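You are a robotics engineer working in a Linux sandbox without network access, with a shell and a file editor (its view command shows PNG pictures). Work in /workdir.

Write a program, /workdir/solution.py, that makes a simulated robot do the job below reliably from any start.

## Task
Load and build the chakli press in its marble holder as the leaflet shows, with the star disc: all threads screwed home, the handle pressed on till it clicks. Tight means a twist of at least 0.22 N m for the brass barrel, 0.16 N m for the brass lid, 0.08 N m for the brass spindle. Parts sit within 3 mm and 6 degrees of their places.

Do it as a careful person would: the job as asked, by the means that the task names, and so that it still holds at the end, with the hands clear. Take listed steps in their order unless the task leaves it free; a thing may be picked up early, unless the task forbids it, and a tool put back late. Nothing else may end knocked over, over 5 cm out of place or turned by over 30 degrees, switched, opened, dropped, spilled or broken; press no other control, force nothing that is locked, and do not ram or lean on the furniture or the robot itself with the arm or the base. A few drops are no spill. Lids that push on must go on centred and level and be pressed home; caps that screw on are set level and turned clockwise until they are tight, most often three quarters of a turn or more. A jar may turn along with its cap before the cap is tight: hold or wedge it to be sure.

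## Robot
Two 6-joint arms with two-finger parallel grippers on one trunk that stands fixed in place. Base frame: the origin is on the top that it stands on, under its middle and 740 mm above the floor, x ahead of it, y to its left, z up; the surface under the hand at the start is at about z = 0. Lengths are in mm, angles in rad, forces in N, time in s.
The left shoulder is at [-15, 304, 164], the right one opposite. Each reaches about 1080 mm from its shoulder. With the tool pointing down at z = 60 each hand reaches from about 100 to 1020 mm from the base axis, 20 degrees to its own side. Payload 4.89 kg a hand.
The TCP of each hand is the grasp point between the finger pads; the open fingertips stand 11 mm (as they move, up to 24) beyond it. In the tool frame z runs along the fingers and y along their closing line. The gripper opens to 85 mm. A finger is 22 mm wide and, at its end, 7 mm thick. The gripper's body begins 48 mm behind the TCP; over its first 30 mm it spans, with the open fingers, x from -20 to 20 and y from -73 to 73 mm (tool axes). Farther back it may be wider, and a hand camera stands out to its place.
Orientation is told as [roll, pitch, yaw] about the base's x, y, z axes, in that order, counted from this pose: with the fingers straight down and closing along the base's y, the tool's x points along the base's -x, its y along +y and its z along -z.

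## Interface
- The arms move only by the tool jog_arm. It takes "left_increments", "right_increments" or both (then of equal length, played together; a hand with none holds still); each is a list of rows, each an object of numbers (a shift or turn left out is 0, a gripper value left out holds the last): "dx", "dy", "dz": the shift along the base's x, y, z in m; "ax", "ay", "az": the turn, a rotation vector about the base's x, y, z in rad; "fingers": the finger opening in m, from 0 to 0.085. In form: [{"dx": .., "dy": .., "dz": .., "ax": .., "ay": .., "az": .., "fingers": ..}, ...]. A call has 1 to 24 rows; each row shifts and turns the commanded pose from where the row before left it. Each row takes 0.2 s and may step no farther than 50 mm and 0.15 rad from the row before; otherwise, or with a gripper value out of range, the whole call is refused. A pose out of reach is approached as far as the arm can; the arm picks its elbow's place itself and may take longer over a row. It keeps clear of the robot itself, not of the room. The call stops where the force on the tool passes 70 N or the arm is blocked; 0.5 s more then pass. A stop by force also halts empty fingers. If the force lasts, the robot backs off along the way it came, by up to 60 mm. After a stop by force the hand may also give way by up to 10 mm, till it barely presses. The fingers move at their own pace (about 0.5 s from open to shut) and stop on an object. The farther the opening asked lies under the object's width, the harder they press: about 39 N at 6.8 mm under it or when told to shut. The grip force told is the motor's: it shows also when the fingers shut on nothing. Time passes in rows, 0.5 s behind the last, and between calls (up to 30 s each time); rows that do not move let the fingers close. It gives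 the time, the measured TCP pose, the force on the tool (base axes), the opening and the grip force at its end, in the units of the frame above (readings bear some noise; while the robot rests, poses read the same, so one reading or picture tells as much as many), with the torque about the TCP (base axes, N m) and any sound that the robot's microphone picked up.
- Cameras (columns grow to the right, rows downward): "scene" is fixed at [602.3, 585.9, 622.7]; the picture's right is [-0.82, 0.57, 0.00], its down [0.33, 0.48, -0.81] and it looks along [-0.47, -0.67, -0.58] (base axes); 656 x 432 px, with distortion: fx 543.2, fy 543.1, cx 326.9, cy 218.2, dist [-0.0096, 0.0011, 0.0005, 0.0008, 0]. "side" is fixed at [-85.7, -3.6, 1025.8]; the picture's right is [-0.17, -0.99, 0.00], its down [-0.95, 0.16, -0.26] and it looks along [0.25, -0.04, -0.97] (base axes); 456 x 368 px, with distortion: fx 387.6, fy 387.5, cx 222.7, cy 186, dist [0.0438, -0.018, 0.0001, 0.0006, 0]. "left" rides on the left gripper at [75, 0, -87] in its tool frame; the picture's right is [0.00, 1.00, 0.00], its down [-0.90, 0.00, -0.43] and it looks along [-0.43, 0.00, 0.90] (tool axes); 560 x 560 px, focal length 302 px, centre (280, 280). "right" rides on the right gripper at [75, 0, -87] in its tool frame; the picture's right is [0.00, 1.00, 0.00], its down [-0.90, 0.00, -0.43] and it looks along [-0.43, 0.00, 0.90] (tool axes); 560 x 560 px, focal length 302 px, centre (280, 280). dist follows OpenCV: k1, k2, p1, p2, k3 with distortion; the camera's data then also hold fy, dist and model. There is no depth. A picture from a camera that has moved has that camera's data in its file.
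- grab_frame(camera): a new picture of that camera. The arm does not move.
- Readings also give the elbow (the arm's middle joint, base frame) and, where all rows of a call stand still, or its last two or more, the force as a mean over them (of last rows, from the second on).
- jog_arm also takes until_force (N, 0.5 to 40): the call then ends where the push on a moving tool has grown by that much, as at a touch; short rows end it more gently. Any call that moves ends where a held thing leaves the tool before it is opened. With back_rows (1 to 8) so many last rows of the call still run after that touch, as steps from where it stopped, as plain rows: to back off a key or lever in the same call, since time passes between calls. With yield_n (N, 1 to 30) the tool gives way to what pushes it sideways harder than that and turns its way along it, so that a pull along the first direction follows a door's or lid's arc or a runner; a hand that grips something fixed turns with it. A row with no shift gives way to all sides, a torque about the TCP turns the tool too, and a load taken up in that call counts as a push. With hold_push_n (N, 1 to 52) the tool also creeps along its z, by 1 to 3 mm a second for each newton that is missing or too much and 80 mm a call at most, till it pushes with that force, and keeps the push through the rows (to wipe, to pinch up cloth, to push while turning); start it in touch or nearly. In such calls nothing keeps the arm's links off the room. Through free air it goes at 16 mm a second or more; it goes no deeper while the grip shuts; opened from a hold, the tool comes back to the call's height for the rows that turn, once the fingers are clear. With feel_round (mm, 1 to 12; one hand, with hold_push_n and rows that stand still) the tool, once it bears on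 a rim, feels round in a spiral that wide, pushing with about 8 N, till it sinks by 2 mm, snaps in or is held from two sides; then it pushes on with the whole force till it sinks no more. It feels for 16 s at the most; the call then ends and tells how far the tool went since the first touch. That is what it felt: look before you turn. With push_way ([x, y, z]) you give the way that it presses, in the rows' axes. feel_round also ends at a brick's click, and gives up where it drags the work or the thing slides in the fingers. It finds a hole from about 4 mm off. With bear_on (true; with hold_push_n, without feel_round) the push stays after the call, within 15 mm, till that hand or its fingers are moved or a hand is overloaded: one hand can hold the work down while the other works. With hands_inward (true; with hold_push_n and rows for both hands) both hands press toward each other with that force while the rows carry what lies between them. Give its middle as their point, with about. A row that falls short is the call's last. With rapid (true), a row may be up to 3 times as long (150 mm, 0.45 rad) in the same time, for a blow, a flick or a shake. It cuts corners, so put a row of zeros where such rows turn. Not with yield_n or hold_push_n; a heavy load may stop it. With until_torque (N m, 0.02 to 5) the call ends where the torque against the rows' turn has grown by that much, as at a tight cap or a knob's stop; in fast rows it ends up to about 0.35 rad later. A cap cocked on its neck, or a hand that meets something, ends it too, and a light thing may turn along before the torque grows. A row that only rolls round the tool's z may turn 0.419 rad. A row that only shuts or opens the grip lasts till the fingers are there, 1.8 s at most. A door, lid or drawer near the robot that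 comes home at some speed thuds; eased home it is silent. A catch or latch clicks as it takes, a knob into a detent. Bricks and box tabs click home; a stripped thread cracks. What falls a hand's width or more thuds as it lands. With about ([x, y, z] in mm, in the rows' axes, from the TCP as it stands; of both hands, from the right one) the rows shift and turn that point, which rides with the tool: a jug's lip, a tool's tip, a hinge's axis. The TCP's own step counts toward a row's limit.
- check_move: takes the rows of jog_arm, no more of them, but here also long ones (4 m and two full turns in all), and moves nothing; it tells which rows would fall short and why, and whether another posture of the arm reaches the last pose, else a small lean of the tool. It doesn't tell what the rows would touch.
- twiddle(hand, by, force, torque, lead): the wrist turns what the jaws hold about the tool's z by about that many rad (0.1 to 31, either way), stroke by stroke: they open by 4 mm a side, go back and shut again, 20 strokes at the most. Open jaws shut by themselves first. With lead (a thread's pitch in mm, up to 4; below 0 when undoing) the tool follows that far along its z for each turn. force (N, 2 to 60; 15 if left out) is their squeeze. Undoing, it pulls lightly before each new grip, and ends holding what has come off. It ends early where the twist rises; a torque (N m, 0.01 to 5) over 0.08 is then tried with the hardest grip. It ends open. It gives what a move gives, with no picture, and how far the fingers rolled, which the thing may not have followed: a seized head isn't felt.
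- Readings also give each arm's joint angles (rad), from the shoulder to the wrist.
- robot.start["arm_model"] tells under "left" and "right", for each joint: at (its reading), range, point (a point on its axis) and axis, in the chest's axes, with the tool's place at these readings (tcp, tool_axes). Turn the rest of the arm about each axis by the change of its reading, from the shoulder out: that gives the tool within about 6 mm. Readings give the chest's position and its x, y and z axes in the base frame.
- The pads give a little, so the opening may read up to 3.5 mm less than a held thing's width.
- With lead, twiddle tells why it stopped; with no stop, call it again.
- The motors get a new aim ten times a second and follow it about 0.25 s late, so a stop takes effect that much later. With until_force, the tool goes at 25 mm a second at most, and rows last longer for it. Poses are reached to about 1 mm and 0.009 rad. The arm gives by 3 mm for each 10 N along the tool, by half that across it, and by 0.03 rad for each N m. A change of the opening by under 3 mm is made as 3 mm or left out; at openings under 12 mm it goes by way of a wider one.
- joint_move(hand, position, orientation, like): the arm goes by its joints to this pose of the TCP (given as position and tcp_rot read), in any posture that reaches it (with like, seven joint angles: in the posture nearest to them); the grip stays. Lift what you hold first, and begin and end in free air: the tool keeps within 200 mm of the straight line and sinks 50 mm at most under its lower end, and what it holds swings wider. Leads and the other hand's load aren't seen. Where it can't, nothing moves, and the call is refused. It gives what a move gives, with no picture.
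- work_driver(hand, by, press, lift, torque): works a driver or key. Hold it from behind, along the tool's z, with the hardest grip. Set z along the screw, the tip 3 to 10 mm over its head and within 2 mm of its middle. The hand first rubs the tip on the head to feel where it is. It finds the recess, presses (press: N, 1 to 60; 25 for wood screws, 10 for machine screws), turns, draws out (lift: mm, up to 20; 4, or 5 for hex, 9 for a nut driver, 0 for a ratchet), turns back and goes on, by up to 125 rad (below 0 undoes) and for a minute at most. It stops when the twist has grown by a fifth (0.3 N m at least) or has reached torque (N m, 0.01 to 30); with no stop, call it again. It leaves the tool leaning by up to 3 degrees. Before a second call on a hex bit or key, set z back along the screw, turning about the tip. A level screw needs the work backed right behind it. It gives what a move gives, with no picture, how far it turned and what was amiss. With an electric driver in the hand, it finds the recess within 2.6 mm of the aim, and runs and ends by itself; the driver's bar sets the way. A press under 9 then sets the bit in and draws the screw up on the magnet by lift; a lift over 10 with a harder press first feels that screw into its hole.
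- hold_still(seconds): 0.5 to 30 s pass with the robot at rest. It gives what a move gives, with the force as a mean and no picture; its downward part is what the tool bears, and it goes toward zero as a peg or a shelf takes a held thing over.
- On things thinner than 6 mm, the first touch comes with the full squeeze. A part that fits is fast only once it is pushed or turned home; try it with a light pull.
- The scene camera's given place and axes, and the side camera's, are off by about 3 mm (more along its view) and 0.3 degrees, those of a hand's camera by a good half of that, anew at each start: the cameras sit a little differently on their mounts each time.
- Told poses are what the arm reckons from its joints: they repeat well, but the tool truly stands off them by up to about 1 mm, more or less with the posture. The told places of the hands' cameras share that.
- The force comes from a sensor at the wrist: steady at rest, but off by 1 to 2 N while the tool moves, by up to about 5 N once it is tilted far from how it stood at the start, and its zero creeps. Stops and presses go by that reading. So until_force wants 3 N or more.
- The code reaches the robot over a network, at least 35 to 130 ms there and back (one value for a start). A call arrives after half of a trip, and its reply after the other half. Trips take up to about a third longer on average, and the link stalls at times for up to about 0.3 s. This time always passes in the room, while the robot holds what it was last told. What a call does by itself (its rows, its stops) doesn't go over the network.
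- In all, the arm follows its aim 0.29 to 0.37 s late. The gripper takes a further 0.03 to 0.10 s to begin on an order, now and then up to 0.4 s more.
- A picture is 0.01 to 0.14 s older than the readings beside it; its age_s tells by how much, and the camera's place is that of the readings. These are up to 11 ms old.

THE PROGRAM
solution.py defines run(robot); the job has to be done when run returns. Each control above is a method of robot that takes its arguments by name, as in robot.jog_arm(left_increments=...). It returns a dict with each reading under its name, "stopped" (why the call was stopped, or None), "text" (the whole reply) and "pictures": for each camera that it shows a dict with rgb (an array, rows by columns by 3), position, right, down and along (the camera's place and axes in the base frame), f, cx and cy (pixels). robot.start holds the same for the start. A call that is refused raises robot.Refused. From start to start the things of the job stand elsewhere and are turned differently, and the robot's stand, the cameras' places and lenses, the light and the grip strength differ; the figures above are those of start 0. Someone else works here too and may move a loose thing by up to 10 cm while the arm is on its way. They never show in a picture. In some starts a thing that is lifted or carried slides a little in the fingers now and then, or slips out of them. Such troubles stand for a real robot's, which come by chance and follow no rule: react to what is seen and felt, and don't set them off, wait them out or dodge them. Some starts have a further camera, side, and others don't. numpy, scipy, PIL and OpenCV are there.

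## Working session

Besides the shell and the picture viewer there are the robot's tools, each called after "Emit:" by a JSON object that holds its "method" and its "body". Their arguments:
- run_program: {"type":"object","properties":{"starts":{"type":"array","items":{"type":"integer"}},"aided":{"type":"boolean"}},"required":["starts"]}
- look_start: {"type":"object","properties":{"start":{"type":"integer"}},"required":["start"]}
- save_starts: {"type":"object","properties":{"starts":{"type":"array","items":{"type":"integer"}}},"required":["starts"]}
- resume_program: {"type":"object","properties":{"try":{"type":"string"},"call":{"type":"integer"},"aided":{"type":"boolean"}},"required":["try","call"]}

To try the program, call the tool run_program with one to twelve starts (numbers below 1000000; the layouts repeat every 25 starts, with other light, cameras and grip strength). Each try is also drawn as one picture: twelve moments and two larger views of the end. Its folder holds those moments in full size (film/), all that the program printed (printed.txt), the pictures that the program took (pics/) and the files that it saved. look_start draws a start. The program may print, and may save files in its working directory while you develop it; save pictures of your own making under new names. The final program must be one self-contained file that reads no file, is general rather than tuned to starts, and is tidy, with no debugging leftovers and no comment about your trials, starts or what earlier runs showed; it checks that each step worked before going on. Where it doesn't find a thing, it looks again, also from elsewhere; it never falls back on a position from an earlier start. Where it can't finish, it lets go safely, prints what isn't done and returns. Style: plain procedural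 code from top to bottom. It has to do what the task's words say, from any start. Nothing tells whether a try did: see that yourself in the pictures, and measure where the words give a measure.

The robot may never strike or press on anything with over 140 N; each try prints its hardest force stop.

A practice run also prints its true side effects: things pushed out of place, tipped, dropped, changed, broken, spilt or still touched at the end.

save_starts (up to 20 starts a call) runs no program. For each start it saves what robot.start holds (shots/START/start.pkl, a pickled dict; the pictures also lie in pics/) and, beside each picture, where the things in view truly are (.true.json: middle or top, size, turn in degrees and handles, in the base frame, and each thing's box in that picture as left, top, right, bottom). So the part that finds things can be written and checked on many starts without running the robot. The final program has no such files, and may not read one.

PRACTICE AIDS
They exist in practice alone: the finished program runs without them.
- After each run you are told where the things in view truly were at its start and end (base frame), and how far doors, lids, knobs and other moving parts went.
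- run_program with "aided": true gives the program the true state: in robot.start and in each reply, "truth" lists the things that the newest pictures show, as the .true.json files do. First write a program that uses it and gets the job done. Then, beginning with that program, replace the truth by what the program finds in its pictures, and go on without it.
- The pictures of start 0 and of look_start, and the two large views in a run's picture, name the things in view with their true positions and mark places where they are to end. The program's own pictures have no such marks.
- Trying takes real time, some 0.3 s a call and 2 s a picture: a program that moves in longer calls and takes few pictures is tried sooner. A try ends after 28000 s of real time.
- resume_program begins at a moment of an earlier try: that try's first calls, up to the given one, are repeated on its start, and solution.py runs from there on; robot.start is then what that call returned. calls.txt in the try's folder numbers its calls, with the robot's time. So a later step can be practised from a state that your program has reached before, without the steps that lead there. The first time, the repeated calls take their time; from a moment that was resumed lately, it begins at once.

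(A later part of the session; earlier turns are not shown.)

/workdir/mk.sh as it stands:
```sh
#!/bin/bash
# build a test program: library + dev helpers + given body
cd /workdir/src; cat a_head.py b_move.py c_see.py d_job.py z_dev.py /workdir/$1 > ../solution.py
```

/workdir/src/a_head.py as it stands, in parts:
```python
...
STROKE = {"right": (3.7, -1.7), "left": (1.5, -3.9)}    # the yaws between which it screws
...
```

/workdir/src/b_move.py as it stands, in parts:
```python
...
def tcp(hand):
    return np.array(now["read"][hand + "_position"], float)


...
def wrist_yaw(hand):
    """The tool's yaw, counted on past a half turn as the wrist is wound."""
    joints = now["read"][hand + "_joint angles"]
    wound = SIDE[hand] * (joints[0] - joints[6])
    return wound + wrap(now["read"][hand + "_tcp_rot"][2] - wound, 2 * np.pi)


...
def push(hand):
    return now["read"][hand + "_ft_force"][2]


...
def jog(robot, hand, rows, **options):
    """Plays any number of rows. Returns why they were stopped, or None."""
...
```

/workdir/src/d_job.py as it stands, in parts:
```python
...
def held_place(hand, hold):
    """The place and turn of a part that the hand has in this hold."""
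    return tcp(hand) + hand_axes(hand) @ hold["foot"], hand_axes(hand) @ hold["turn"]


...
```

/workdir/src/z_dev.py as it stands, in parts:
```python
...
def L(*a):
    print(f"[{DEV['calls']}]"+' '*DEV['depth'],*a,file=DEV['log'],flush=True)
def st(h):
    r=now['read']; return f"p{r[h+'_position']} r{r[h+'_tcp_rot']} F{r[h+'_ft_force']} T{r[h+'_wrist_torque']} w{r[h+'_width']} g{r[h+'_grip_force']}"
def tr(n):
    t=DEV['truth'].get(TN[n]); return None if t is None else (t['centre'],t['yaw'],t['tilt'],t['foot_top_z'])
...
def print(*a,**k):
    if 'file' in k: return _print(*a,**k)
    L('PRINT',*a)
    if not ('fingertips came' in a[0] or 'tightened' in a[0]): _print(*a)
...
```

Emit:
{"method": "run_program", "body": {"starts": [145,146,147,148,149,150,151,152,153,154,155,156], "aided": false}}

```text
start 145: the program ran to its end; ended at 665 s after 446 calls; force stops 0; side effects: none; picture: runs/072_start145/film.png
truly, at the start (base frame, mm): marble holder middle [172.0, 21.0, 11.0], turned -109.0 degrees; brass ring middle [225.0, 263.0, 13.0], turned -90.0 degrees; star disc middle [116.0, 220.0, 15.0], turned -90.0 degrees; chilled dough log middle [267.0, -184.0, 32.0], turned -89.0 degrees; brass piston middle [190.0, -185.0, 16.0], turned -89.0 degrees; brass barrel middle [225.0, 176.0, 47.0], turned -90.0 degrees; brass lid middle [188.0, -275.0, 16.0], turned -89.0 degrees; brass spindle middle [268.0, -277.0, 45.0], turned -89.0 degrees; wooden handle middle [112.0, -234.0, 13.0], turned -89.0 degrees; press leaflet middle [474.0, 1.0, 133.0], turned -84.0 degrees
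truly, at the end (base frame, mm): marble holder middle [172.0, 20.0, 11.0], turned -109.0 degrees; brass ring middle [172.0, 20.0, 23.0], turned -111.0 degrees; star disc middle [171.0, 20.0, 18.0], turned -93.0 degrees; chilled dough log middle [172.0, 20.0, 47.0], turned -89.0 degrees; brass piston middle [173.0, 20.0, 87.0], turned -88.0 degrees; brass barrel middle [172.0, 20.0, 61.0], turned -102.0 degrees; brass lid middle [172.0, 20.0, 106.0], turned -51.0 degrees; brass spindle middle [172.0, 20.0, 145.0], turned -89.0 degrees; wooden handle middle [172.0, 20.0, 183.0], turned -108.0 degrees; ribbon disc middle [91.0, 165.0, 15.0], turned -90.0 degrees; disc tray middle [163.0, 220.0, 7.0], turned -90.0 degrees; press leaflet middle [474.0, 1.0, 133.0], turned -84.0 degrees; sev disc middle [91.0, 275.0, 15.0], turned -90.0 degrees; spindle tray middle [192.0, -233.0, 13.0], turned -89.0 degrees
ring: fingertips came down to 31.9 mm, its top belongs at 32 mm
disc: fingertips came down to 18.9 mm, its top belongs at 19 mm
barrel: tightened with 0.41 N m
barrel: fingertips came down to 104.2 mm, its top belongs at 104 mm
piston: fingertips came down to 100.9 mm, its top belongs at 99 mm
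lid: tightened with 0.35 N m
lid: fingertips came down to 118.3 mm, its top belongs at 118 mm
spindle: tightened with 0.29 N m
spindle: fingertips came down to 186.4 mm, its top belongs at 186 mm
handle: fingertips came down to 192.4 mm, its top belongs at 192 mm
The press is loaded and built.

start 146: the program ran to its end; ended at 671 s after 448 calls; force stops 0; side effects: none; picture: runs/072_start146/film.png
truly, at the start (base frame, mm): marble holder middle [151.0, -4.0, 11.0], turned -112.0 degrees; brass ring middle [186.0, 275.0, 13.0], turned -87.0 degrees; star disc middle [80.0, 226.0, 15.0], turned -87.0 degrees; chilled dough log middle [218.0, -202.0, 32.0], turned -103.0 degrees; brass piston middle [143.0, -185.0, 16.0], turned -103.0 degrees; brass barrel middle [192.0, 188.0, 47.0], turned -87.0 degrees; brass lid middle [120.0, -272.0, 16.0], turned -103.0 degrees; brass spindle middle [197.0, -293.0, 45.0], turned -103.0 degrees; wooden handle middle [56.0, -214.0, 13.0], turned -103.0 degrees; press leaflet middle [420.0, 27.0, 133.0], turned -88.0 degrees; spindle tray middle [134.0, -232.0, 13.0], turned -103.0 degrees
truly, at the end (base frame, mm): marble holder middle [152.0, -5.0, 11.0], turned -112.0 degrees; brass ring middle [152.0, -5.0, 23.0], turned -113.0 degrees; star disc middle [153.0, -5.0, 18.0], turned -78.0 degrees; chilled dough log middle [153.0, -4.0, 47.0], turned -98.0 degrees; brass piston middle [151.0, -5.0, 87.0], turned -101.0 degrees; brass barrel middle [152.0, -5.0, 61.0], turned -98.0 degrees; brass lid middle [152.0, -5.0, 106.0], turned -124.0 degrees; brass spindle middle [152.0, -5.0, 145.0], turned -102.0 degrees; wooden handle middle [152.0, -5.0, 183.0], turned -111.0 degrees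; press leaflet middle [420.0, 27.0, 133.0], turned -88.0 degrees; ribbon disc middle [59.0, 170.0, 15.0], turned -87.0 degrees; spindle tray middle [134.0, -232.0, 13.0], turned -103.0 degrees; disc tray middle [127.0, 229.0, 7.0], turned -87.0 degrees; sev disc middle [52.0, 279.0, 15.0], turned -87.0 degrees
ring: fingertips came down to 31.9 mm, its top belongs at 32 mm
disc: fingertips came down to 18.7 mm, its top belongs at 19 mm
barrel: tightened with 0.40 N m
barrel: fingertips came down to 103.9 mm, its top belongs at 104 mm
piston: fingertips came down to 100.4 mm, its top belongs at 99 mm
lid: tightened with 0.46 N m
lid: fingertips came down to 118.1 mm, its top belongs at 118 mm
spindle: tightened with 0.21 N m
spindle: fingertips came down to 186.2 mm, its top belongs at 186 mm
handle: fingertips came down to 192.3 mm, its top belongs at 192 mm
The press is loaded and built.

start 147: the program ran to its end; ended at 755 s after 545 calls; force stops 0; side effects: none; picture: runs/072_start147/film.png
truly, at the start (base frame, mm): marble holder middle [147.0, 28.0, 11.0], turned -107.0 degrees; brass ring middle [180.0, 269.0, 13.0], turned -90.0 degrees; star disc middle [71.0, 227.0, 15.0], turned -90.0 degrees; chilled dough log middle [218.0, -184.0, 32.0], turned -98.0 degrees; brass piston middle [142.0, -173.0, 16.0], turned -98.0 degrees; brass barrel middle [180.0, 182.0, 47.0], turned -90.0 degrees; brass lid middle [126.0, -261.0, 16.0], turned -98.0 degrees; brass spindle middle [204.0, -276.0, 45.0], turned -98.0 degrees; wooden handle middle [57.0, -209.0, 13.0], turned -98.0 degrees; press leaflet middle [424.0, -17.0, 133.0], turned -86.0 degrees; spindle tray middle [137.0, -220.0, 13.0], turned -98.0 degrees
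truly, at the end (base frame, mm): marble holder middle [147.0, 28.0, 11.0], turned -107.0 degrees; brass ring middle [147.0, 28.0, 23.0], turned -109.0 degrees; star disc middle [146.0, 28.0, 18.0], turned -91.0 degrees; chilled dough log middle [147.0, 27.0, 47.0], turned -102.0 degrees; brass piston middle [148.0, 27.0, 87.0], turned -101.0 degrees; brass barrel middle [147.0, 28.0, 61.0], turned -100.0 degrees; brass lid middle [147.0, 28.0, 106.0], turned -134.0 degrees; brass spindle middle [147.0, 28.0, 145.0], turned -101.0 degrees; wooden handle middle [147.0, 28.0, 183.0], turned -107.0 degrees; ribbon disc middle [46.0, 172.0, 15.0], turned -90.0 degrees; press leaflet middle [424.0, -17.0, 133.0], turned -86.0 degrees; disc tray middle [118.0, 227.0, 7.0], turned -90.0 degrees; spindle tray middle [137.0, -220.0, 13.0], turned -98.0 degrees; sev disc middle [46.0, 282.0, 15.0], turned -90.0 degrees
ring: fingertips came down to 32.1 mm, its top belongs at 32 mm
disc: fingertips came down to 18.8 mm, its top belongs at 19 mm
barrel: tightened with 0.36 N m
barrel: fingertips came down to 104.1 mm, its top belongs at 104 mm
piston: it has left the fingers, looking for it
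piston: fingertips came down to 100.3 mm, its top belongs at 99 mm
lid: tightened with 0.29 N m
lid: fingertips came down to 118.1 mm, its top belongs at 118 mm
spindle: tightened with 0.18 N m
spindle: fingertips came down to 186.2 mm, its top belongs at 186 mm
handle: it has left the fingers, looking for it
handle: it is not upright, putting it down again
handle: fingertips came down to 192.3 mm, its top belongs at 192 mm
The press is loaded and built.

start 148: the program ran to its end; ended at 680 s after 454 calls; force stops 0; side effects: none; picture: runs/072_start148/film.png
truly, at the start (base frame, mm): marble holder middle [152.0, 13.0, 11.0], turned -65.0 degrees; brass ring middle [180.0, 269.0, 13.0], turned -90.0 degrees; star disc middle [71.0, 227.0, 15.0], turned -90.0 degrees; chilled dough log middle [219.0, -185.0, 32.0], turned -90.0 degrees; brass piston middle [142.0, -185.0, 16.0], turned -90.0 degrees; brass barrel middle [180.0, 182.0, 47.0], turned -90.0 degrees; brass lid middle [139.0, -275.0, 16.0], turned -90.0 degrees; brass spindle middle [219.0, -278.0, 45.0], turned -90.0 degrees; wooden handle middle [64.0, -233.0, 13.0], turned -90.0 degrees; press leaflet middle [411.0, 2.0, 133.0], turned -88.0 degrees; spindle tray middle [144.0, -233.0, 13.0], turned -90.0 degrees
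truly, at the end (base frame, mm): marble holder middle [152.0, 13.0, 11.0], turned -66.0 degrees; brass ring middle [152.0, 13.0, 23.0], turned -68.0 degrees; star disc middle [152.0, 13.0, 18.0], turned -93.0 degrees; chilled dough log middle [153.0, 12.0, 47.0], turned -90.0 degrees; brass piston middle [152.0, 13.0, 87.0], turned -92.0 degrees; brass barrel middle [152.0, 13.0, 61.0], turned -103.0 degrees; brass lid middle [152.0, 13.0, 106.0], turned -53.0 degrees; brass spindle middle [152.0, 13.0, 145.0], turned -90.0 degrees; wooden handle middle [152.0, 13.0, 183.0], turned -65.0 degrees; press leaflet middle [411.0, 2.0, 133.0], turned -88.0 degrees; ribbon disc middle [46.0, 172.0, 15.0], turned -90.0 degrees; disc tray middle [118.0, 227.0, 7.0], turned -90.0 degrees; spindle tray middle [144.0, -233.0, 13.0], turned -90.0 degrees; sev disc middle [46.0, 282.0, 15.0], turned -90.0 degrees
ring: fingertips came down to 31.9 mm, its top belongs at 32 mm
disc: fingertips came down to 19.0 mm, its top belongs at 19 mm
barrel: tightened with 0.37 N m
barrel: fingertips came down to 104.1 mm, its top belongs at 104 mm
piston: fingertips came down to 100.5 mm, its top belongs at 99 mm
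lid: tightened with 0.51 N m
lid: fingertips came down to 117.9 mm, its top belongs at 118 mm
spindle: tightened with 0.19 N m
spindle: fingertips came down to 185.8 mm, its top belongs at 186 mm
handle: fingertips came down to 191.8 mm, its top belongs at 192 mm
The press is loaded and built.

start 149: the program ran to its end; ended at 701 s after 449 calls; force stops 0; side effects: none; picture: runs/072_start149/film.png
truly, at the start (base frame, mm): marble holder middle [178.0, 7.0, 11.0], turned -104.0 degrees; brass ring middle [221.0, 272.0, 13.0], turned -91.0 degrees; star disc middle [111.0, 231.0, 15.0], turned -91.0 degrees; chilled dough log middle [250.0, -195.0, 32.0], turned -93.0 degrees; brass piston middle [173.0, -191.0, 16.0], turned -93.0 degrees; brass barrel middle [220.0, 185.0, 47.0], turned -91.0 degrees; brass lid middle [166.0, -281.0, 16.0], turned -93.0 degrees; brass spindle middle [245.0, -288.0, 45.0], turned -93.0 degrees; wooden handle middle [93.0, -235.0, 13.0], turned -93.0 degrees; press leaflet middle [458.0, 16.0, 133.0], turned -87.0 degrees; spindle tray middle [173.0, -239.0, 13.0], turned -93.0 degrees
truly, at the end (base frame, mm): marble holder middle [179.0, 7.0, 11.0], turned -105.0 degrees; brass ring middle [179.0, 7.0, 23.0], turned -106.0 degrees; star disc middle [180.0, 7.0, 18.0], turned -94.0 degrees; chilled dough log middle [179.0, 6.0, 47.0], turned -94.0 degrees; brass piston middle [179.0, 7.0, 87.0], turned -94.0 degrees; brass barrel middle [179.0, 7.0, 61.0], turned -102.0 degrees; brass lid middle [179.0, 7.0, 106.0], turned -55.0 degrees; brass spindle middle [179.0, 7.0, 145.0], turned -93.0 degrees; wooden handle middle [179.0, 7.0, 183.0], turned -104.0 degrees; ribbon disc middle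 [86.0, 176.0, 15.0], turned -91.0 degrees; press leaflet middle [458.0, 16.0, 133.0], turned -87.0 degrees; disc tray middle [158.0, 231.0, 7.0], turned -91.0 degrees; spindle tray middle [173.0, -239.0, 13.0], turned -93.0 degrees; sev disc middle [87.0, 286.0, 15.0], turned -91.0 degrees
ring: fingertips came down to 32.1 mm, its top belongs at 32 mm
disc: fingertips came down to 19.1 mm, its top belongs at 19 mm
barrel: tightened with 0.39 N m
barrel: fingertips came down to 104.4 mm, its top belongs at 104 mm
piston: fingertips came down to 99.8 mm, its top belongs at 99 mm
lid: tightened with 0.31 N m
lid: fingertips came down to 117.9 mm, its top belongs at 118 mm
spindle: tightened with 0.20 N m
spindle: fingertips came down to 186.1 mm, its top belongs at 186 mm
handle: fingertips came down to 192.3 mm, its top belongs at 192 mm
The press is loaded and built.

start 150: the program ran to its end; ended at 677 s after 453 calls; force stops 0; side effects: none; picture: runs/072_start150/film.png
truly, at the start (base frame, mm): marble holder middle [182.0, 2.0, 11.0], turned -83.0 degrees; brass ring middle [239.0, 269.0, 13.0], turned -90.0 degrees; star disc middle [130.0, 227.0, 15.0], turned -90.0 degrees; chilled dough log middle [248.0, -195.0, 32.0], turned -92.0 degrees; brass piston middle [171.0, -192.0, 16.0], turned -92.0 degrees; brass barrel middle [239.0, 182.0, 47.0], turned -90.0 degrees; brass lid middle [164.0, -282.0, 16.0], turned -92.0 degrees; brass spindle middle [244.0, -288.0, 45.0], turned -92.0 degrees; wooden handle middle [91.0, -237.0, 13.0], turned -92.0 degrees; press leaflet middle [483.0, -21.0, 133.0], turned -96.0 degrees; spindle tray middle [171.0, -240.0, 13.0], turned -92.0 degrees
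truly, at the end (base frame, mm): marble holder middle [183.0, 3.0, 11.0], turned -83.0 degrees; brass ring middle [183.0, 3.0, 23.0], turned -85.0 degrees; star disc middle [183.0, 3.0, 18.0], turned -92.0 degrees; chilled dough log middle [184.0, 4.0, 47.0], turned -92.0 degrees; brass piston middle [184.0, 2.0, 87.0], turned -94.0 degrees; brass barrel middle [183.0, 3.0, 61.0], turned -102.0 degrees; brass lid middle [183.0, 3.0, 106.0], turned -54.0 degrees; brass spindle middle [183.0, 3.0, 145.0], turned -93.0 degrees; wooden handle middle [183.0, 3.0, 183.0], turned -83.0 degrees; ribbon disc middle [105.0, 172.0, 15.0], turned -90.0 degrees; press leaflet middle [483.0, -21.0, 133.0], turned -96.0 degrees; disc tray middle [177.0, 227.0, 7.0], turned -90.0 degrees; spindle tray middle [171.0, -240.0, 13.0], turned -92.0 degrees; sev disc middle [105.0, 282.0, 15.0], turned -90.0 degrees
ring: fingertips came down to 30.9 mm, its top belongs at 32 mm
disc: fingertips came down to 17.8 mm, its top belongs at 19 mm
barrel: tightened with 0.36 N m
barrel: fingertips came down to 102.9 mm, its top belongs at 104 mm
piston: fingertips came down to 100.5 mm, its top belongs at 99 mm
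lid: tightened with 0.41 N m
lid: fingertips came down to 118.2 mm, its top belongs at 118 mm
spindle: tightened with 0.23 N m
spindle: fingertips came down to 186.0 mm, its top belongs at 186 mm
handle: fingertips came down to 192.3 mm, its top belongs at 192 mm
The press is loaded and built.

start 151: the program ran to its end; ended at 698 s after 485 calls; force stops 0; side effects: none; picture: runs/072_start151/film.png
truly, at the start (base frame, mm): marble holder middle [189.0, -9.0, 11.0], turned -58.0 degrees; brass ring middle [241.0, 273.0, 13.0], turned -88.0 degrees; star disc middle [133.0, 227.0, 15.0], turned -88.0 degrees; chilled dough log middle [260.0, -174.0, 32.0], turned -92.0 degrees; brass piston middle [183.0, -171.0, 16.0], turned -92.0 degrees; brass barrel middle [244.0, 186.0, 47.0], turned -88.0 degrees; brass lid middle [176.0, -261.0, 16.0], turned -92.0 degrees; brass spindle middle [256.0, -267.0, 45.0], turned -92.0 degrees; wooden handle middle [103.0, -216.0, 13.0], turned -92.0 degrees; press leaflet middle [455.0, 19.0, 133.0], turned -94.0 degrees; spindle tray middle [183.0, -219.0, 13.0], turned -92.0 degrees
truly, at the end (base frame, mm): marble holder middle [190.0, -9.0, 11.0], turned -58.0 degrees; brass ring middle [191.0, -9.0, 23.0], turned -118.0 degrees; star disc middle [191.0, -8.0, 18.0], turned -84.0 degrees; chilled dough log middle [192.0, -9.0, 47.0], turned -93.0 degrees; brass piston middle [192.0, -8.0, 87.0], turned -96.0 degrees; brass barrel middle [191.0, -9.0, 61.0], turned -97.0 degrees; brass lid middle [191.0, -9.0, 106.0], turned -111.0 degrees; brass spindle middle [191.0, -9.0, 145.0], turned -105.0 degrees; wooden handle middle [191.0, -9.0, 183.0], turned -119.0 degrees; press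 leaflet middle [455.0, 19.0, 133.0], turned -94.0 degrees; ribbon disc middle [111.0, 171.0, 15.0], turned -88.0 degrees; spindle tray middle [184.0, -218.0, 13.0], turned -92.0 degrees; disc tray middle [180.0, 229.0, 7.0], turned -88.0 degrees; sev disc middle [106.0, 281.0, 15.0], turned -88.0 degrees
ring: fingertips came down to 31.7 mm, its top belongs at 32 mm
disc: fingertips came down to 18.2 mm, its top belongs at 19 mm
barrel: tightened with 0.43 N m
barrel: fingertips came down to 103.5 mm, its top belongs at 104 mm
piston: fingertips came down to 100.7 mm, its top belongs at 99 mm
lid: it has left the fingers, looking for it
lid: tightened with 0.33 N m
lid: fingertips came down to 117.7 mm, its top belongs at 118 mm
spindle: tightened with 0.18 N m
spindle: fingertips came down to 185.5 mm, its top belongs at 186 mm
handle: it has moved or was not gripped, looking again
handle: fingertips came down to 191.7 mm, its top belongs at 192 mm
The press is loaded and built.

start 152: the program ran to its end; ended at 652 s after 441 calls; force stops 0; side effects: none; picture: runs/072_start152/film.png
truly, at the start (base frame, mm): marble holder middle [173.0, 17.0, 11.0], turned -101.0 degrees; brass ring middle [223.0, 288.0, 13.0], turned -97.0 degrees; star disc middle [110.0, 260.0, 15.0], turned -97.0 degrees; chilled dough log middle [264.0, -184.0, 32.0], turned -92.0 degrees; brass piston middle [187.0, -181.0, 16.0], turned -92.0 degrees; brass barrel middle [212.0, 202.0, 47.0], turned -97.0 degrees; brass lid middle [181.0, -271.0, 16.0], turned -92.0 degrees; brass spindle middle [261.0, -277.0, 45.0], turned -92.0 degrees; wooden handle middle [108.0, -226.0, 13.0], turned -92.0 degrees; press leaflet middle [442.0, -11.0, 133.0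], turned -90.0 degrees; spindle tray middle [187.0, -229.0, 13.0], turned -92.0 degrees
truly, at the end (base frame, mm): marble holder middle [172.0, 16.0, 11.0], turned -101.0 degrees; brass ring middle [173.0, 16.0, 23.0], turned -101.0 degrees; star disc middle [172.0, 16.0, 18.0], turned -99.0 degrees; chilled dough log middle [172.0, 16.0, 47.0], turned -91.0 degrees; brass piston middle [172.0, 16.0, 87.0], turned -91.0 degrees; brass barrel middle [173.0, 16.0, 61.0], turned -106.0 degrees; brass lid middle [173.0, 16.0, 106.0], turned -53.0 degrees; brass spindle middle [173.0, 16.0, 145.0], turned -95.0 degrees; wooden handle middle [173.0, 16.0, 183.0], turned -100.0 degrees; press leaflet middle [442.0, -11.0, 133.0], turned -90.0 degrees; ribbon disc middle [78.0, 208.0, 15.0], turned -97.0 degrees; disc tray middle [156.0, 254.0, 7.0], turned -97.0 degrees; spindle tray middle [187.0, -229.0, 13.0], turned -92.0 degrees; sev disc middle [92.0, 318.0, 15.0], turned -97.0 degrees
ring: fingertips came down to 31.9 mm, its top belongs at 32 mm
disc: fingertips came down to 18.8 mm, its top belongs at 19 mm
barrel: tightened with 0.38 N m
barrel: fingertips came down to 103.8 mm, its top belongs at 104 mm
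piston: fingertips came down to 100.6 mm, its top belongs at 99 mm
lid: tightened with 0.29 N m
lid: fingertips came down to 118.1 mm, its top belongs at 118 mm
spindle: tightened with 0.18 N m
spindle: fingertips came down to 186.0 mm, its top belongs at 186 mm
handle: fingertips came down to 192.0 mm, its top belongs at 192 mm
The press is loaded and built.

start 153: the program ran to its end; ended at 664 s after 454 calls; force stops 0; side effects: none; picture: runs/072_start153/film.png
truly, at the start (base frame, mm): marble holder middle [139.0, 5.0, 11.0], turned -84.0 degrees; brass ring middle [172.0, 270.0, 13.0], turned -91.0 degrees; star disc middle [62.0, 230.0, 15.0], turned -91.0 degrees; chilled dough log middle [214.0, -189.0, 32.0], turned -96.0 degrees; brass piston middle [137.0, -181.0, 16.0], turned -96.0 degrees; brass barrel middle [170.0, 183.0, 47.0], turned -91.0 degrees; brass lid middle [124.0, -270.0, 16.0], turned -96.0 degrees; brass spindle middle [203.0, -282.0, 45.0], turned -96.0 degrees; wooden handle middle [54.0, -220.0, 13.0], turned -96.0 degrees; press leaflet middle [393.0, 0.0, 133.0], turned -93.0 degrees; spindle tray middle [134.0, -229.0, 13.0], turned -96.0 degrees
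truly, at the end (base frame, mm): marble holder middle [139.0, 6.0, 11.0], turned -84.0 degrees; brass ring middle [139.0, 6.0, 23.0], turned -86.0 degrees; star disc middle [139.0, 6.0, 18.0], turned -95.0 degrees; chilled dough log middle [139.0, 7.0, 47.0], turned -100.0 degrees; brass piston middle [139.0, 5.0, 87.0], turned -104.0 degrees; brass barrel middle [139.0, 6.0, 61.0], turned -104.0 degrees; brass lid middle [139.0, 6.0, 106.0], turned -155.0 degrees; brass spindle middle [139.0, 6.0, 145.0], turned -97.0 degrees; wooden handle middle [139.0, 6.0, 183.0], turned -83.0 degrees; press leaflet middle [393.0, 0.0, 133.0], turned -93.0 degrees; ribbon disc middle [36.0, 176.0, 15.0], turned -91.0 degrees; disc tray middle [109.0, 229.0, 7.0], turned -91.0 degrees; spindle tray middle [134.0, -229.0, 13.0], turned -96.0 degrees; sev disc middle [39.0, 286.0, 15.0], turned -91.0 degrees
ring: fingertips came down to 32.0 mm, its top belongs at 32 mm
disc: fingertips came down to 19.0 mm, its top belongs at 19 mm
barrel: tightened with 0.36 N m
barrel: fingertips came down to 104.1 mm, its top belongs at 104 mm
piston: fingertips came down to 99.8 mm, its top belongs at 99 mm
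lid: tightened with 0.45 N m
lid: fingertips came down to 118.0 mm, its top belongs at 118 mm
spindle: tightened with 0.41 N m
spindle: fingertips came down to 186.1 mm, its top belongs at 186 mm
handle: fingertips came down to 192.2 mm, its top belongs at 192 mm
The press is loaded and built.

start 154: the program ran to its end; ended at 711 s after 481 calls; force stops 0; side effects: none; picture: runs/072_start154/film.png
truly, at the start (base frame, mm): marble holder middle [150.0, -6.0, 11.0], turned -91.0 degrees; brass ring middle [180.0, 269.0, 13.0], turned -90.0 degrees; star disc middle [71.0, 227.0, 15.0], turned -90.0 degrees; chilled dough log middle [210.0, -179.0, 32.0], turned -94.0 degrees; brass piston middle [133.0, -174.0, 16.0], turned -94.0 degrees; brass barrel middle [180.0, 182.0, 47.0], turned -90.0 degrees; brass lid middle [124.0, -263.0, 16.0], turned -94.0 degrees; brass spindle middle [204.0, -272.0, 45.0], turned -94.0 degrees; wooden handle middle [52.0, -216.0, 13.0], turned -94.0 degrees; press leaflet middle [411.0, 31.0, 133.0], turned -86.0 degrees; spindle tray middle [132.0, -222.0, 13.0], turned -94.0 degrees
truly, at the end (base frame, mm): marble holder middle [149.0, -6.0, 11.0], turned -91.0 degrees; brass ring middle [149.0, -6.0, 23.0], turned -93.0 degrees; star disc middle [147.0, -6.0, 18.0], turned -93.0 degrees; chilled dough log middle [148.0, -6.0, 47.0], turned -102.0 degrees; brass piston middle [148.0, -6.0, 87.0], turned -97.0 degrees; brass barrel middle [149.0, -6.0, 61.0], turned -104.0 degrees; brass lid middle [149.0, -6.0, 106.0], turned -151.0 degrees; brass spindle middle [149.0, -6.0, 145.0], turned -94.0 degrees; wooden handle middle [149.0, -6.0, 183.0], turned -90.0 degrees; press leaflet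 middle [411.0, 31.0, 133.0], turned -86.0 degrees; ribbon disc middle [46.0, 172.0, 15.0], turned -90.0 degrees; spindle tray middle [132.0, -222.0, 13.0], turned -94.0 degrees; disc tray middle [118.0, 227.0, 7.0], turned -90.0 degrees; sev disc middle [46.0, 282.0, 15.0], turned -90.0 degrees
ring: fingertips came down to 31.7 mm, its top belongs at 32 mm
disc: fingertips came down to 25.3 mm, its top belongs at 19 mm
disc: it does not lie flat in the ring, levelling it
ring: fingertips came down to 31.8 mm, its top belongs at 32 mm
disc: fingertips came down to 18.8 mm, its top belongs at 19 mm
barrel: tightened with 0.37 N m
barrel: fingertips came down to 104.2 mm, its top belongs at 104 mm
piston: fingertips came down to 100.2 mm, its top belongs at 99 mm
lid: tightened with 0.43 N m
lid: fingertips came down to 118.0 mm, its top belongs at 118 mm
spindle: tightened with 0.30 N m
spindle: fingertips came down to 186.0 mm, its top belongs at 186 mm
handle: fingertips came down to 192.3 mm, its top belongs at 192 mm
The press is loaded and built.

start 155: the program ran to its end; ended at 521 s after 495 calls; force stops 0; side effects: none; picture: runs/072_start155/film.png
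truly, at the start (base frame, mm): marble holder middle [174.0, -14.0, 11.0], turned -111.0 degrees; brass ring middle [235.0, 267.0, 13.0], turned -86.0 degrees; star disc middle [130.0, 217.0, 15.0], turned -86.0 degrees; chilled dough log middle [238.0, -172.0, 32.0], turned -85.0 degrees; brass piston middle [161.0, -178.0, 16.0], turned -85.0 degrees; brass barrel middle [242.0, 180.0, 47.0], turned -86.0 degrees; brass lid middle [165.0, -268.0, 16.0], turned -85.0 degrees; brass spindle middle [245.0, -265.0, 45.0], turned -85.0 degrees; wooden handle middle [87.0, -232.0, 13.0], turned -85.0 degrees; press leaflet middle [480.0, -27.0, 133.0], turned -95.0 degrees; spindle tray middle [167.0, -226.0, 13.0], turned -85.0 degrees; ribbon disc middle [109.0, 160.0, 15.0], turned -86.0 degrees
truly, at the end (base frame, mm): marble holder middle [174.0, -14.0, 11.0], turned -111.0 degrees; brass ring middle [242.0, 179.0, 13.0], turned 75.0 degrees; star disc middle [243.0, 178.0, 8.0], turned 102.0 degrees; chilled dough log middle [238.0, -172.0, 32.0], turned -85.0 degrees; brass piston middle [161.0, -178.0, 16.0], turned -85.0 degrees; brass barrel middle [242.0, 179.0, 56.0], turned -82.0 degrees; brass lid middle [165.0, -268.0, 16.0], turned -85.0 degrees; brass spindle middle [245.0, -265.0, 45.0], turned -85.0 degrees; wooden handle middle [87.0, -232.0, 13.0], turned -85.0 degrees; disc tray middle [177.0, 220.0, 7.0], turned -86.0 degrees; ribbon disc middle [109.0, 160.0, 15.0], turned -86.0 degrees; sev disc middle [101.0, 270.0, 15.0], turned -86.0 degrees; press leaflet middle [480.0, -27.0, 133.0], turned -95.0 degrees; napkin middle [315.0, 493.0, 20.0], its own corners [[324.0, 507.0, 1.0], [218.0, 437.0, 3.0], [215.0, 533.0, 8.0], [319.0, 468.0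, 54.0]], 19% lying open
ring: fingertips came down to 32.6 mm, its top belongs at 32 mm
disc: fingertips came down to 19.4 mm, its top belongs at 19 mm
barrel: it will not go in, putting it down again
barrel: it will not go in, putting it down again
barrel: it will not go in, putting it down again
barrel: it will not go in, putting it down again
barrel: it will not go in, putting it down again
barrel: it will not go in, putting it down again
barrel: it will not go in, putting it down again
barrel: it will not go in, putting it down again
Stopped at the barrel: it could not be set in its place. Not done: barrel, dough, piston, lid, spindle, handle.

start 156: the program ran to its end; ended at 805 s after 531 calls; force stops 0; side effects: none; picture: runs/072_start156/film.png
truly, at the start (base frame, mm): marble holder middle [146.0, 22.0, 11.0], turned -73.0 degrees; brass ring middle [169.0, 289.0, 13.0], turned -88.0 degrees; star disc middle [62.0, 243.0, 15.0], turned -88.0 degrees; chilled dough log middle [177.0, -167.0, 32.0], turned -80.0 degrees; brass piston middle [102.0, -181.0, 16.0], turned -80.0 degrees; brass barrel middle [172.0, 202.0, 47.0], turned -88.0 degrees; brass lid middle [114.0, -270.0, 16.0], turned -80.0 degrees; brass spindle middle [194.0, -259.0, 45.0], turned -80.0 degrees; wooden handle middle [33.0, -241.0, 13.0], turned -80.0 degrees; press leaflet middle [437.0, -6.0, 133.0], turned -99.0 degrees; spindle tray middle [112.0, -227.0, 13.0], turned -80.0 degrees
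truly, at the end (base frame, mm): marble holder middle [145.0, 22.0, 11.0], turned -73.0 degrees; brass ring middle [145.0, 22.0, 23.0], turned -75.0 degrees; star disc middle [145.0, 21.0, 18.0], turned -91.0 degrees; chilled dough log middle [144.0, 21.0, 47.0], turned -76.0 degrees; brass piston middle [145.0, 21.0, 87.0], turned -75.0 degrees; brass barrel middle [145.0, 22.0, 61.0], turned -100.0 degrees; brass lid middle [145.0, 22.0, 106.0], turned -56.0 degrees; brass spindle middle [145.0, 22.0, 145.0], turned -77.0 degrees; wooden handle middle [145.0, 22.0, 183.0], turned -68.0 degrees; ribbon disc middle [39.0, 188.0, 15.0], turned -88.0 degrees; press leaflet middle [437.0, -6.0, 133.0], turned -99.0 degrees; disc tray middle [109.0, 245.0, 7.0], turned -88.0 degrees; spindle tray middle [112.0, -227.0, 13.0], turned -80.0 degrees; sev disc middle [35.0, 298.0, 15.0], turned -88.0 degrees
ring: it has left the fingers, looking for it
ring: fingertips came down to 32.3 mm, its top belongs at 32 mm
disc: fingertips came down to 19.2 mm, its top belongs at 19 mm
barrel: tightened with 0.44 N m
barrel: fingertips came down to 104.5 mm, its top belongs at 104 mm
piston: it has left the fingers, looking for it
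piston: fingertips came down to 100.0 mm, its top belongs at 99 mm
lid: tightened with 0.32 N m
lid: fingertips came down to 118.0 mm, its top belongs at 118 mm
spindle: it has left the fingers, looking for it
spindle: tightened with 0.20 N m
spindle: fingertips came down to 185.9 mm, its top belongs at 186 mm
handle: fingertips came down to 192.2 mm, its top belongs at 192 mm
The press is loaded and built.
```

```bash
cd /workdir && grep -c "start_thread False" runs/*/log.txt | grep -v ":0" ; python3 - <<'EOF'
import glob,re,numpy as np
rows={}
for f in sorted(glob.glob('runs/*/log.txt')):
    part=None; last=None
    for l in open(f):
        m=re.search(r'===== (\w+)',l)
        if m: part=m.group(1)
        m=re.match(r'\[(\d+)\].* jog \d+ \{.az.: -0.14\} p\[[^]]*, ([\d.]+)\]',l)
        if m: last=(int(m.group(1)),float(m.group(2)))
        m=re.match(r'\[(\d+)\].*start_thread (\w+) weight ([-\d.]+) p\[[^]]*, ([\d.]+)\].*F\[[^]]*, ([-\d.]+)\]',l)
        if m and last: rows.setdefault(part,[]).append((m.group(2),int(m.group(1))-last[0],round(float(m.group(4))-last[1],1),round(float(m.group(3))-float(m.group(5)),1),float(m.group(3)),f[5:17]))
for p,r in rows.items():
    print(p,len(r)); 
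    from collections import Counter
    print(' pulls',sorted(Counter(x[1] for x in r).items())); print(' extra',sorted(Counter(x[3] for x in r).items()))
    print(' False',[x for x in r if x[0]=='False'])
    if p=='barrel': print(' weights',sorted(Counter(x[4] for x in r).items()))
EOF
sed -n 95,135p runs/072_start155/calls.txt | tr '\n' ';'
```

```text
runs/035_start50/log.txt:4
barrel 79
 pulls [(1, 35), (2, 37), (3, 3), (5, 4)]
 extra [(-0.1, 1), (0.0, 1), (0.5, 1), (0.7, 1), (1.2, 2), (1.3, 6), (1.4, 12), (1.5, 6), (1.6, 8), (1.7, 5), (1.8, 8), (1.9, 6), (2.0, 4), (2.1, 5), (2.2, 2), (2.4, 3), (2.5, 2), (2.6, 1), (2.8, 1), (2.9, 1), (3.1, 1), (3.2, 1), (3.3, 1)]
 False [('False', 5, 5.7, 0.5, -1.0, '035_start50/'), ('False', 5, 4.6, 0.0, -1.3, '035_start50/'), ('False', 5, 6.3, 0.7, -1.3, '035_start50/'), ('False', 5, 5.8, -0.1, -1.3, '035_start50/')]
 weights [(-2.8, 1), (-2.6, 1), (-2.4, 1), (-2.3, 2), (-2.2, 3), (-2.1, 7), (-2.0, 8), (-1.9, 9), (-1.8, 6), (-1.7, 6), (-1.6, 5), (-1.5, 5), (-1.4, 5), (-1.3, 7), (-1.2, 3), (-1.1, 3), (-1.0, 3), (-0.9, 1), (-0.8, 2), (-0.7, 1)]
lid 73
 pulls [(1, 33), (2, 37), (3, 3)]
 extra [(1.3, 1), (1.4, 4), (1.5, 3), (1.6, 6), (1.7, 5), (1.8, 8), (1.9, 2), (2.0, 1), (2.1, 5), (2.2, 3), (2.3, 2), (2.4, 4), (2.5, 3), (2.6, 2), (3.0, 2), (3.1, 1), (3.3, 2), (3.6, 1), (4.4, 1), (4.5, 1), (4.6, 2), (4.7, 1), (4.9, 3), (5.0, 2), (5.1, 2), (5.3, 3), (5.4, 1), (5.5, 1), (6.2, 1)]
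 False []
spindle 68
 pulls [(1, 30), (2, 38)]
 extra [(1.4, 2), (1.5, 1), (1.6, 1), (1.7, 1), (1.8, 6), (1.9, 4), (2.0, 7), (2.1, 4), (2.2, 12), (2.3, 2), (2.4, 5), (2.5, 4), (2.6, 2), (2.7, 2), (2.9, 1), (3.0, 1), (3.1, 2), (3.2, 1), (3.6, 1), (4.3, 1), (4.5, 1), (4.7, 2), (4.9, 1), (5.2, 1), (5.4, 1), (5.8, 1), (5.9, 1)]
 False []
95 124.2 s jog_arm;96 124.3 s grab_frame;97 125.7 s jog_arm;98 125.7 s grab_frame;99 126.0 s check_move;100 126.9 s jog_arm;101 127.8 s jog_arm;102 127.8 s grab_frame;103 131.1 s jog_arm;104 132.2 s jog_arm;105 132.3 s grab_frame;106 133.8 s jog_arm;107 133.8 s check_move;108 135.5 s jog_arm;109 135.6 s grab_frame;110 137.2 s jog_arm;111 137.3 s grab_frame;112 138.4 s jog_arm;113 139.7 s jog_arm;114 141.7 s jog_arm;115 144.0 s jog_arm;116 151.5 s jog_arm;117 153.8 s jog_arm;118 159.5 s jog_arm;119 160.9 s jog_arm;120 162.4 s jog_arm;121 163.9 s jog_arm;122 165.4 s jog_arm;123 166.8 s jog_arm;124 168.1 s jog_arm;125 168.2 s check_move;126 173.7 s jog_arm;127 176.8 s jog_arm;128 176.8 s grab_frame;129 177.1 s check_move;130 177.9 s jog_arm;131 178.0 s grab_frame;132 178.2 s check_move;133 179.1 s jog_arm;134 179.2 s grab_frame;135 180.3 s jog_arm;
```

```bash
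cd /workdir && grep -B7 -A1 -m1 "start_thread False" runs/035_start50/log.txt | cut -c1-210; python3 - <<'EOF'
import glob,re,numpy as np
from collections import Counter
rows={}
for f in sorted(glob.glob('runs/*/log.txt')):
    if int(f[5:8])<30: continue
    part=None; last=None; foot=None
    for l in open(f):
        m=re.search(r'===== (\w+)',l)
        if m: part=m.group(1)
        m=re.search(r'follow_slide.* foot \[ *[-\d.]+ +[-\d.]+ +([-\d.]+) *\]',l)
        if m: foot=float(m.group(1))
        m=re.match(r'\[(\d+)\].* jog \d+ \{.az.: -0.14\} p\[[^]]*, ([\d.]+)\]',l)
        if m: last=float(m.group(2))
        m=re.match(r'\[(\d+)\].*start_thread (\w+)',l)
        if m and last and foot: rows.setdefault((part,m.group(2)),[]).append(round((last+foot)*2)/2)
for p,r in rows.items(): print(p,sorted(Counter(r).items()))
EOF
```

```text
[61] follow_slide True NOTE slide barrel foot0 [  0.48   0.   -76.2 ] foot [  0.48   0.   -76.2 ] TRUE (array([ -1.27,   0.37, -76.3 ]), 179) p[181.4, 2.2, 134.8] r[0.001, -0.002, 1.572] F[0.0, 0.6, -1.3] T[-0.
[64]   jog 14 {'dz': -0.001} p[179.5, 2.0, 108.3] r[0.001, -0.002, 1.572] F[0.1, 0.4, -1.1] T[-0.09, 0.01, 0.0] w43.9 g43.3  the force on the tool changed by as much as was asked; the commanded  
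[64]  sink True to 98.7 p[179.5, 2.0, 108.3] r[0.001, -0.002, 1.572] F[0.1, 0.4, -1.1] T[-0.09, 0.01, 0.0] w43.9 g43.3
[65]  jog 8 {} p[179.8, 2.7, 107.8] r[0.005, 0.009, 1.573] F[0.6, 1.1, 5.1] T[-0.04, 0.05, -0.02] w43.9 g42.5 None 
[66]  jog 8 {} p[180.9, 4.3, 95.7] r[-0.029, 0.003, 1.58] F[0.0, 0.4, -1.2] T[-0.08, 0.0, 0.0] w43.9 g42.5  it sank and bears again, or is held from two sides; the commanded pos 
[67]  jog 8 {} p[181.0, 4.1, 95.4] r[-0.021, -0.003, 1.578] F[1.6, 0.5, 3.4] T[-0.02, -0.13, -0.04] w43.9 g43.0 None 
[68]   jog 23 {'az': -0.14} p[180.7, 4.1, 95.5] r[-0.019, -0.002, 1.16] F[-0.4, 0.5, -1.3] T[-0.09, -0.06, -0.01] w43.9 g42.6  the torque grew by the amount asked; the commanded pose is now the me 
[73]  start_thread False weight -1.0 p[180.7, 4.1, 101.2] r[-0.019, -0.003, 1.164] F[-0.1, 0.4, -1.5] T[-0.07, -0.03, -0.02] w43.9 g42.0
[73] set_in False foot [182.31   4.18  25.02] axis [180.25   2.86] [182.59   4.82]
('barrel', 'True') [(23.5, 6), (24.0, 42), (24.5, 23), (25.0, 2), (27.0, 1), (28.5, 1)]
('lid', 'True') [(97.5, 1), (98.5, 1), (99.0, 7), (99.5, 41), (100.0, 21), (101.0, 1), (103.0, 1)]
('spindle', 'True') [(113.0, 24), (113.5, 40), (114.0, 2), (115.0, 1), (115.5, 1)]
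('barrel', 'False') [(19.0, 1), (19.5, 2), (30.5, 1)]
```

```bash
cd /workdir && cat > tb.py <<'EOF'

_st=start_thread
def start_thread(robot,h,hold,w):
    about = [float(v) for v in (held_place(h, hold)[0] - tcp(h)) * [1, 1, 0]]
    rows = [{"az": -0.14}] * int((wrist_yaw(h) - STROKE[h][1]) / 0.14)
    jog(robot, h, rows, hold_push_n=4, until_torque=0.08, about=about)
    L('PULL start',held_place(h,hold)[0],'weight',w)
    for _ in range(5):
        jog(robot, h, [{"dz": 0.0012}, {}, {}, {}]); L('PULL',round(w-push(h),2),st(h),tr('ring'))
    raise SystemError
EOF
./mk.sh tb.py
```

```text
(no output)
```

Emit:
{"method": "run_program", "body": {"starts": [155], "aided": true}}

```text
start 155: the program ran to its end; ended at 158 s after 120 calls; force stops 0; side effects: press barrel is still touched; picture: runs/073_start155/film.png
truly, at the start (base frame, mm): marble holder middle [174.0, -14.0, 11.0], turned -111.0 degrees; brass ring middle [235.0, 267.0, 13.0], turned -86.0 degrees; star disc middle [130.0, 217.0, 15.0], turned -86.0 degrees; chilled dough log middle [238.0, -172.0, 32.0], turned -85.0 degrees; brass piston middle [161.0, -178.0, 16.0], turned -85.0 degrees; brass barrel middle [242.0, 180.0, 47.0], turned -86.0 degrees; brass lid middle [165.0, -268.0, 16.0], turned -85.0 degrees; brass spindle middle [245.0, -265.0, 45.0], turned -85.0 degrees; wooden handle middle [87.0, -232.0, 13.0], turned -85.0 degrees; press leaflet middle [480.0, -27.0, 133.0], turned -95.0 degrees; spindle tray middle [167.0, -226.0, 13.0], turned -85.0 degrees; ribbon disc middle [109.0, 160.0, 15.0], turned -86.0 degrees
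truly, at the end (base frame, mm): marble holder middle [174.0, -14.0, 11.0], turned -111.0 degrees; brass ring middle [175.0, -14.0, 27.0], turned -112.0 degrees; star disc middle [176.0, -14.0, 22.0], turned -84.0 degrees; chilled dough log middle [238.0, -172.0, 32.0], turned -85.0 degrees; brass piston middle [161.0, -178.0, 16.0], turned -85.0 degrees; brass barrel middle [175.0, -14.0, 70.0], turned 90.0 degrees; brass lid middle [165.0, -268.0, 16.0], turned -85.0 degrees; brass spindle middle [245.0, -265.0, 45.0], turned -85.0 degrees; wooden handle middle [87.0, -232.0, 13.0], turned -85.0 degrees; ribbon disc middle [109.0, 160.0, 15.0], turned -86.0 degrees; spindle tray middle [167.0, -226.0, 13.0], turned -85.0 degrees; disc tray middle [176.0, 220.0, 7.0], turned -86.0 degrees; press leaflet middle [480.0, -27.0, 133.0], turned -95.0 degrees; sev disc middle [101.0, 270.0, 15.0], turned -86.0 degrees
Traceback (most recent call last):
  File "solution.py", line 1211, in run
    try: _run(Spy(robot))
         ~~~~^^^^^^^^^^^^
  File "solution.py", line 1106, in run
    amiss = do_step(robot, hand, to_do[0])
  File "solution.py", line 1203, in do_step
    return _do_step(robot,h,n)
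  File "solution.py", line 1069, in do_step
    if deliver(robot, hand, name, hold):
       ~~~~~~~^^^^^^^^^^^^^^^^^^^^^^^^^
  File "solution.py", line 950, in deliver
    placed = hold["upright"] and carry_in(robot, hand, name, hold)
                                 ~~~~~~~~^^^^^^^^^^^^^^^^^^^^^^^^^
  File "solution.py", line 943, in carry_in
    if share > 0.3 and np.linalg.norm(again - now["holder"]) < 2.5 and set_in(robot, hand, name, hold, axis, yaw):
                                                                       ~~~~~~^^^^^^^^^^^^^^^^^^^^^^^^^^^^^^^^^^^^
  File "solution.py", line 1161, in g
    try: r=f(*a,**k)
           ~^^^^^^^^
  File "solution.py", line 921, in set_in
    return start_thread(robot, hand, hold, weight) if "pitch" in part else tcp(hand)[2] < enough + 2.5
           ~~~~~~~~~~~~^^^^^^^^^^^^^^^^^^^^^^^^^^^
  File "solution.py", line 1224, in start_thread
    raise SystemError
SystemError
```

```bash
cd /workdir && cp final_v3.py solution.py; sed -n '/===== barrel/,$p' runs/073_start155/log.txt | grep -E "PULL|jog|sink|take|follow" | cut -c1-200
```

```text
[102]  sink False to 80.0 p[243.2, 181.2, 79.8] r[-0.003, 0.007, 1.571] F[-0.1, 0.5, -0.4] T[-0.08, 0.01, 0.02] w61.5 g0.1
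[104] take barrel (array([  0.1,   0. , -76. ]), -1.572) p[243.1, 181.2, 80.0] r[-0.003, 0.007, 1.572] F[-1.4, 0.2, 0.3] T[0.0, -0.09, 0.02] w44.8 g37.8 TRUE (array([ -0.97,   0.2 , -75.51]), 0)
[108] follow_slide True  barrel foot0 [  0.1   0.  -76. ] foot [  0.1   0.  -76. ] TRUE (array([ -1.23,  -0.07, -75.9 ]), 1) p[176.1, 62.3, 135.4] r[0.005, 0.002, 1.571] F[0.1, 0.4, -1.8] T[-0.05, 0.0
[110] follow_slide True  barrel foot0 [  0.1   0.  -76. ] foot [  0.1   0.  -76. ] TRUE (array([ -1.17,   0.53, -75.7 ]), 0) p[176.4, -12.9, 135.2] r[-0.004, -0.002, 1.571] F[0.3, 0.0, -2.1] T[-0.01, 
[113]   jog 14 {'dz': -0.0009} p[176.4, -12.8, 106.9] r[-0.004, -0.002, 1.571] F[0.4, -0.5, -1.2] T[0.06, 0.08, 0.03] w44.8 g38.2  the force on the tool changed by as much as was asked; the commanded 
[113]  sink True to 98.5 p[176.4, -12.8, 106.9] r[-0.004, -0.002, 1.571] F[0.4, -0.5, -1.2] T[0.06, 0.08, 0.03] w44.8 g38.2
[114]  jog 8 {} p[175.5, -12.5, 101.1] r[-0.005, 0.003, 1.571] F[0.2, 0.0, 4.3] T[0.24, -0.13, 0.01] w44.8 g37.7 None 
[115]  jog 23 {'az': -0.14} p[175.4, -13.1, 99.9] r[-0.004, 0.007, -1.648] F[-0.4, -0.5, 2.8] T[-0.03, 0.04, 0.04] w44.8 g38.3 None 
[115]  PULL start [175.13 -12.64  23.9 ] weight -1.2
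[116]  PULL 1.9 p[175.4, -13.2, 99.9] r[-0.003, 0.007, -1.646] F[0.0, 0.2, -3.1] T[-0.07, 0.01, 0.0] w44.8 g37.4 ([175.0, -14.0, 23.0], -112.0, 0, [14.0, 32.0])
[117]  PULL 2.3 p[175.4, -13.2, 99.9] r[-0.003, 0.007, -1.646] F[-0.1, 0.5, -3.5] T[-0.1, 0.0, 0.0] w44.8 g37.8 ([175.0, -14.0, 23.0], -112.0, 0, [14.0, 32.0])
[118]  PULL 2.9 p[175.4, -13.2, 102.1] r[-0.003, 0.007, -1.646] F[0.1, 0.3, -4.1] T[-0.07, 0.03, -0.01] w44.8 g37.8 ([175.0, -14.0, 25.0], -112.0, 0, [16.0, 34.0])
[119]  PULL 2.7 p[175.3, -13.1, 102.7] r[-0.003, 0.007, -1.646] F[0.5, 0.2, -3.9] T[-0.05, 0.09, -0.01] w44.8 g37.7 ([175.0, -14.0, 26.0], -112.0, 0, [17.0, 35.0])
[120]  PULL 2.7 p[175.1, -13.2, 103.7] r[-0.003, 0.007, -1.646] F[0.4, 0.1, -3.9] T[-0.04, 0.08, -0.01] w44.8 g37.6 ([175.0, -14.0, 27.0], -112.0, 0, [18.0, 36.0])
```

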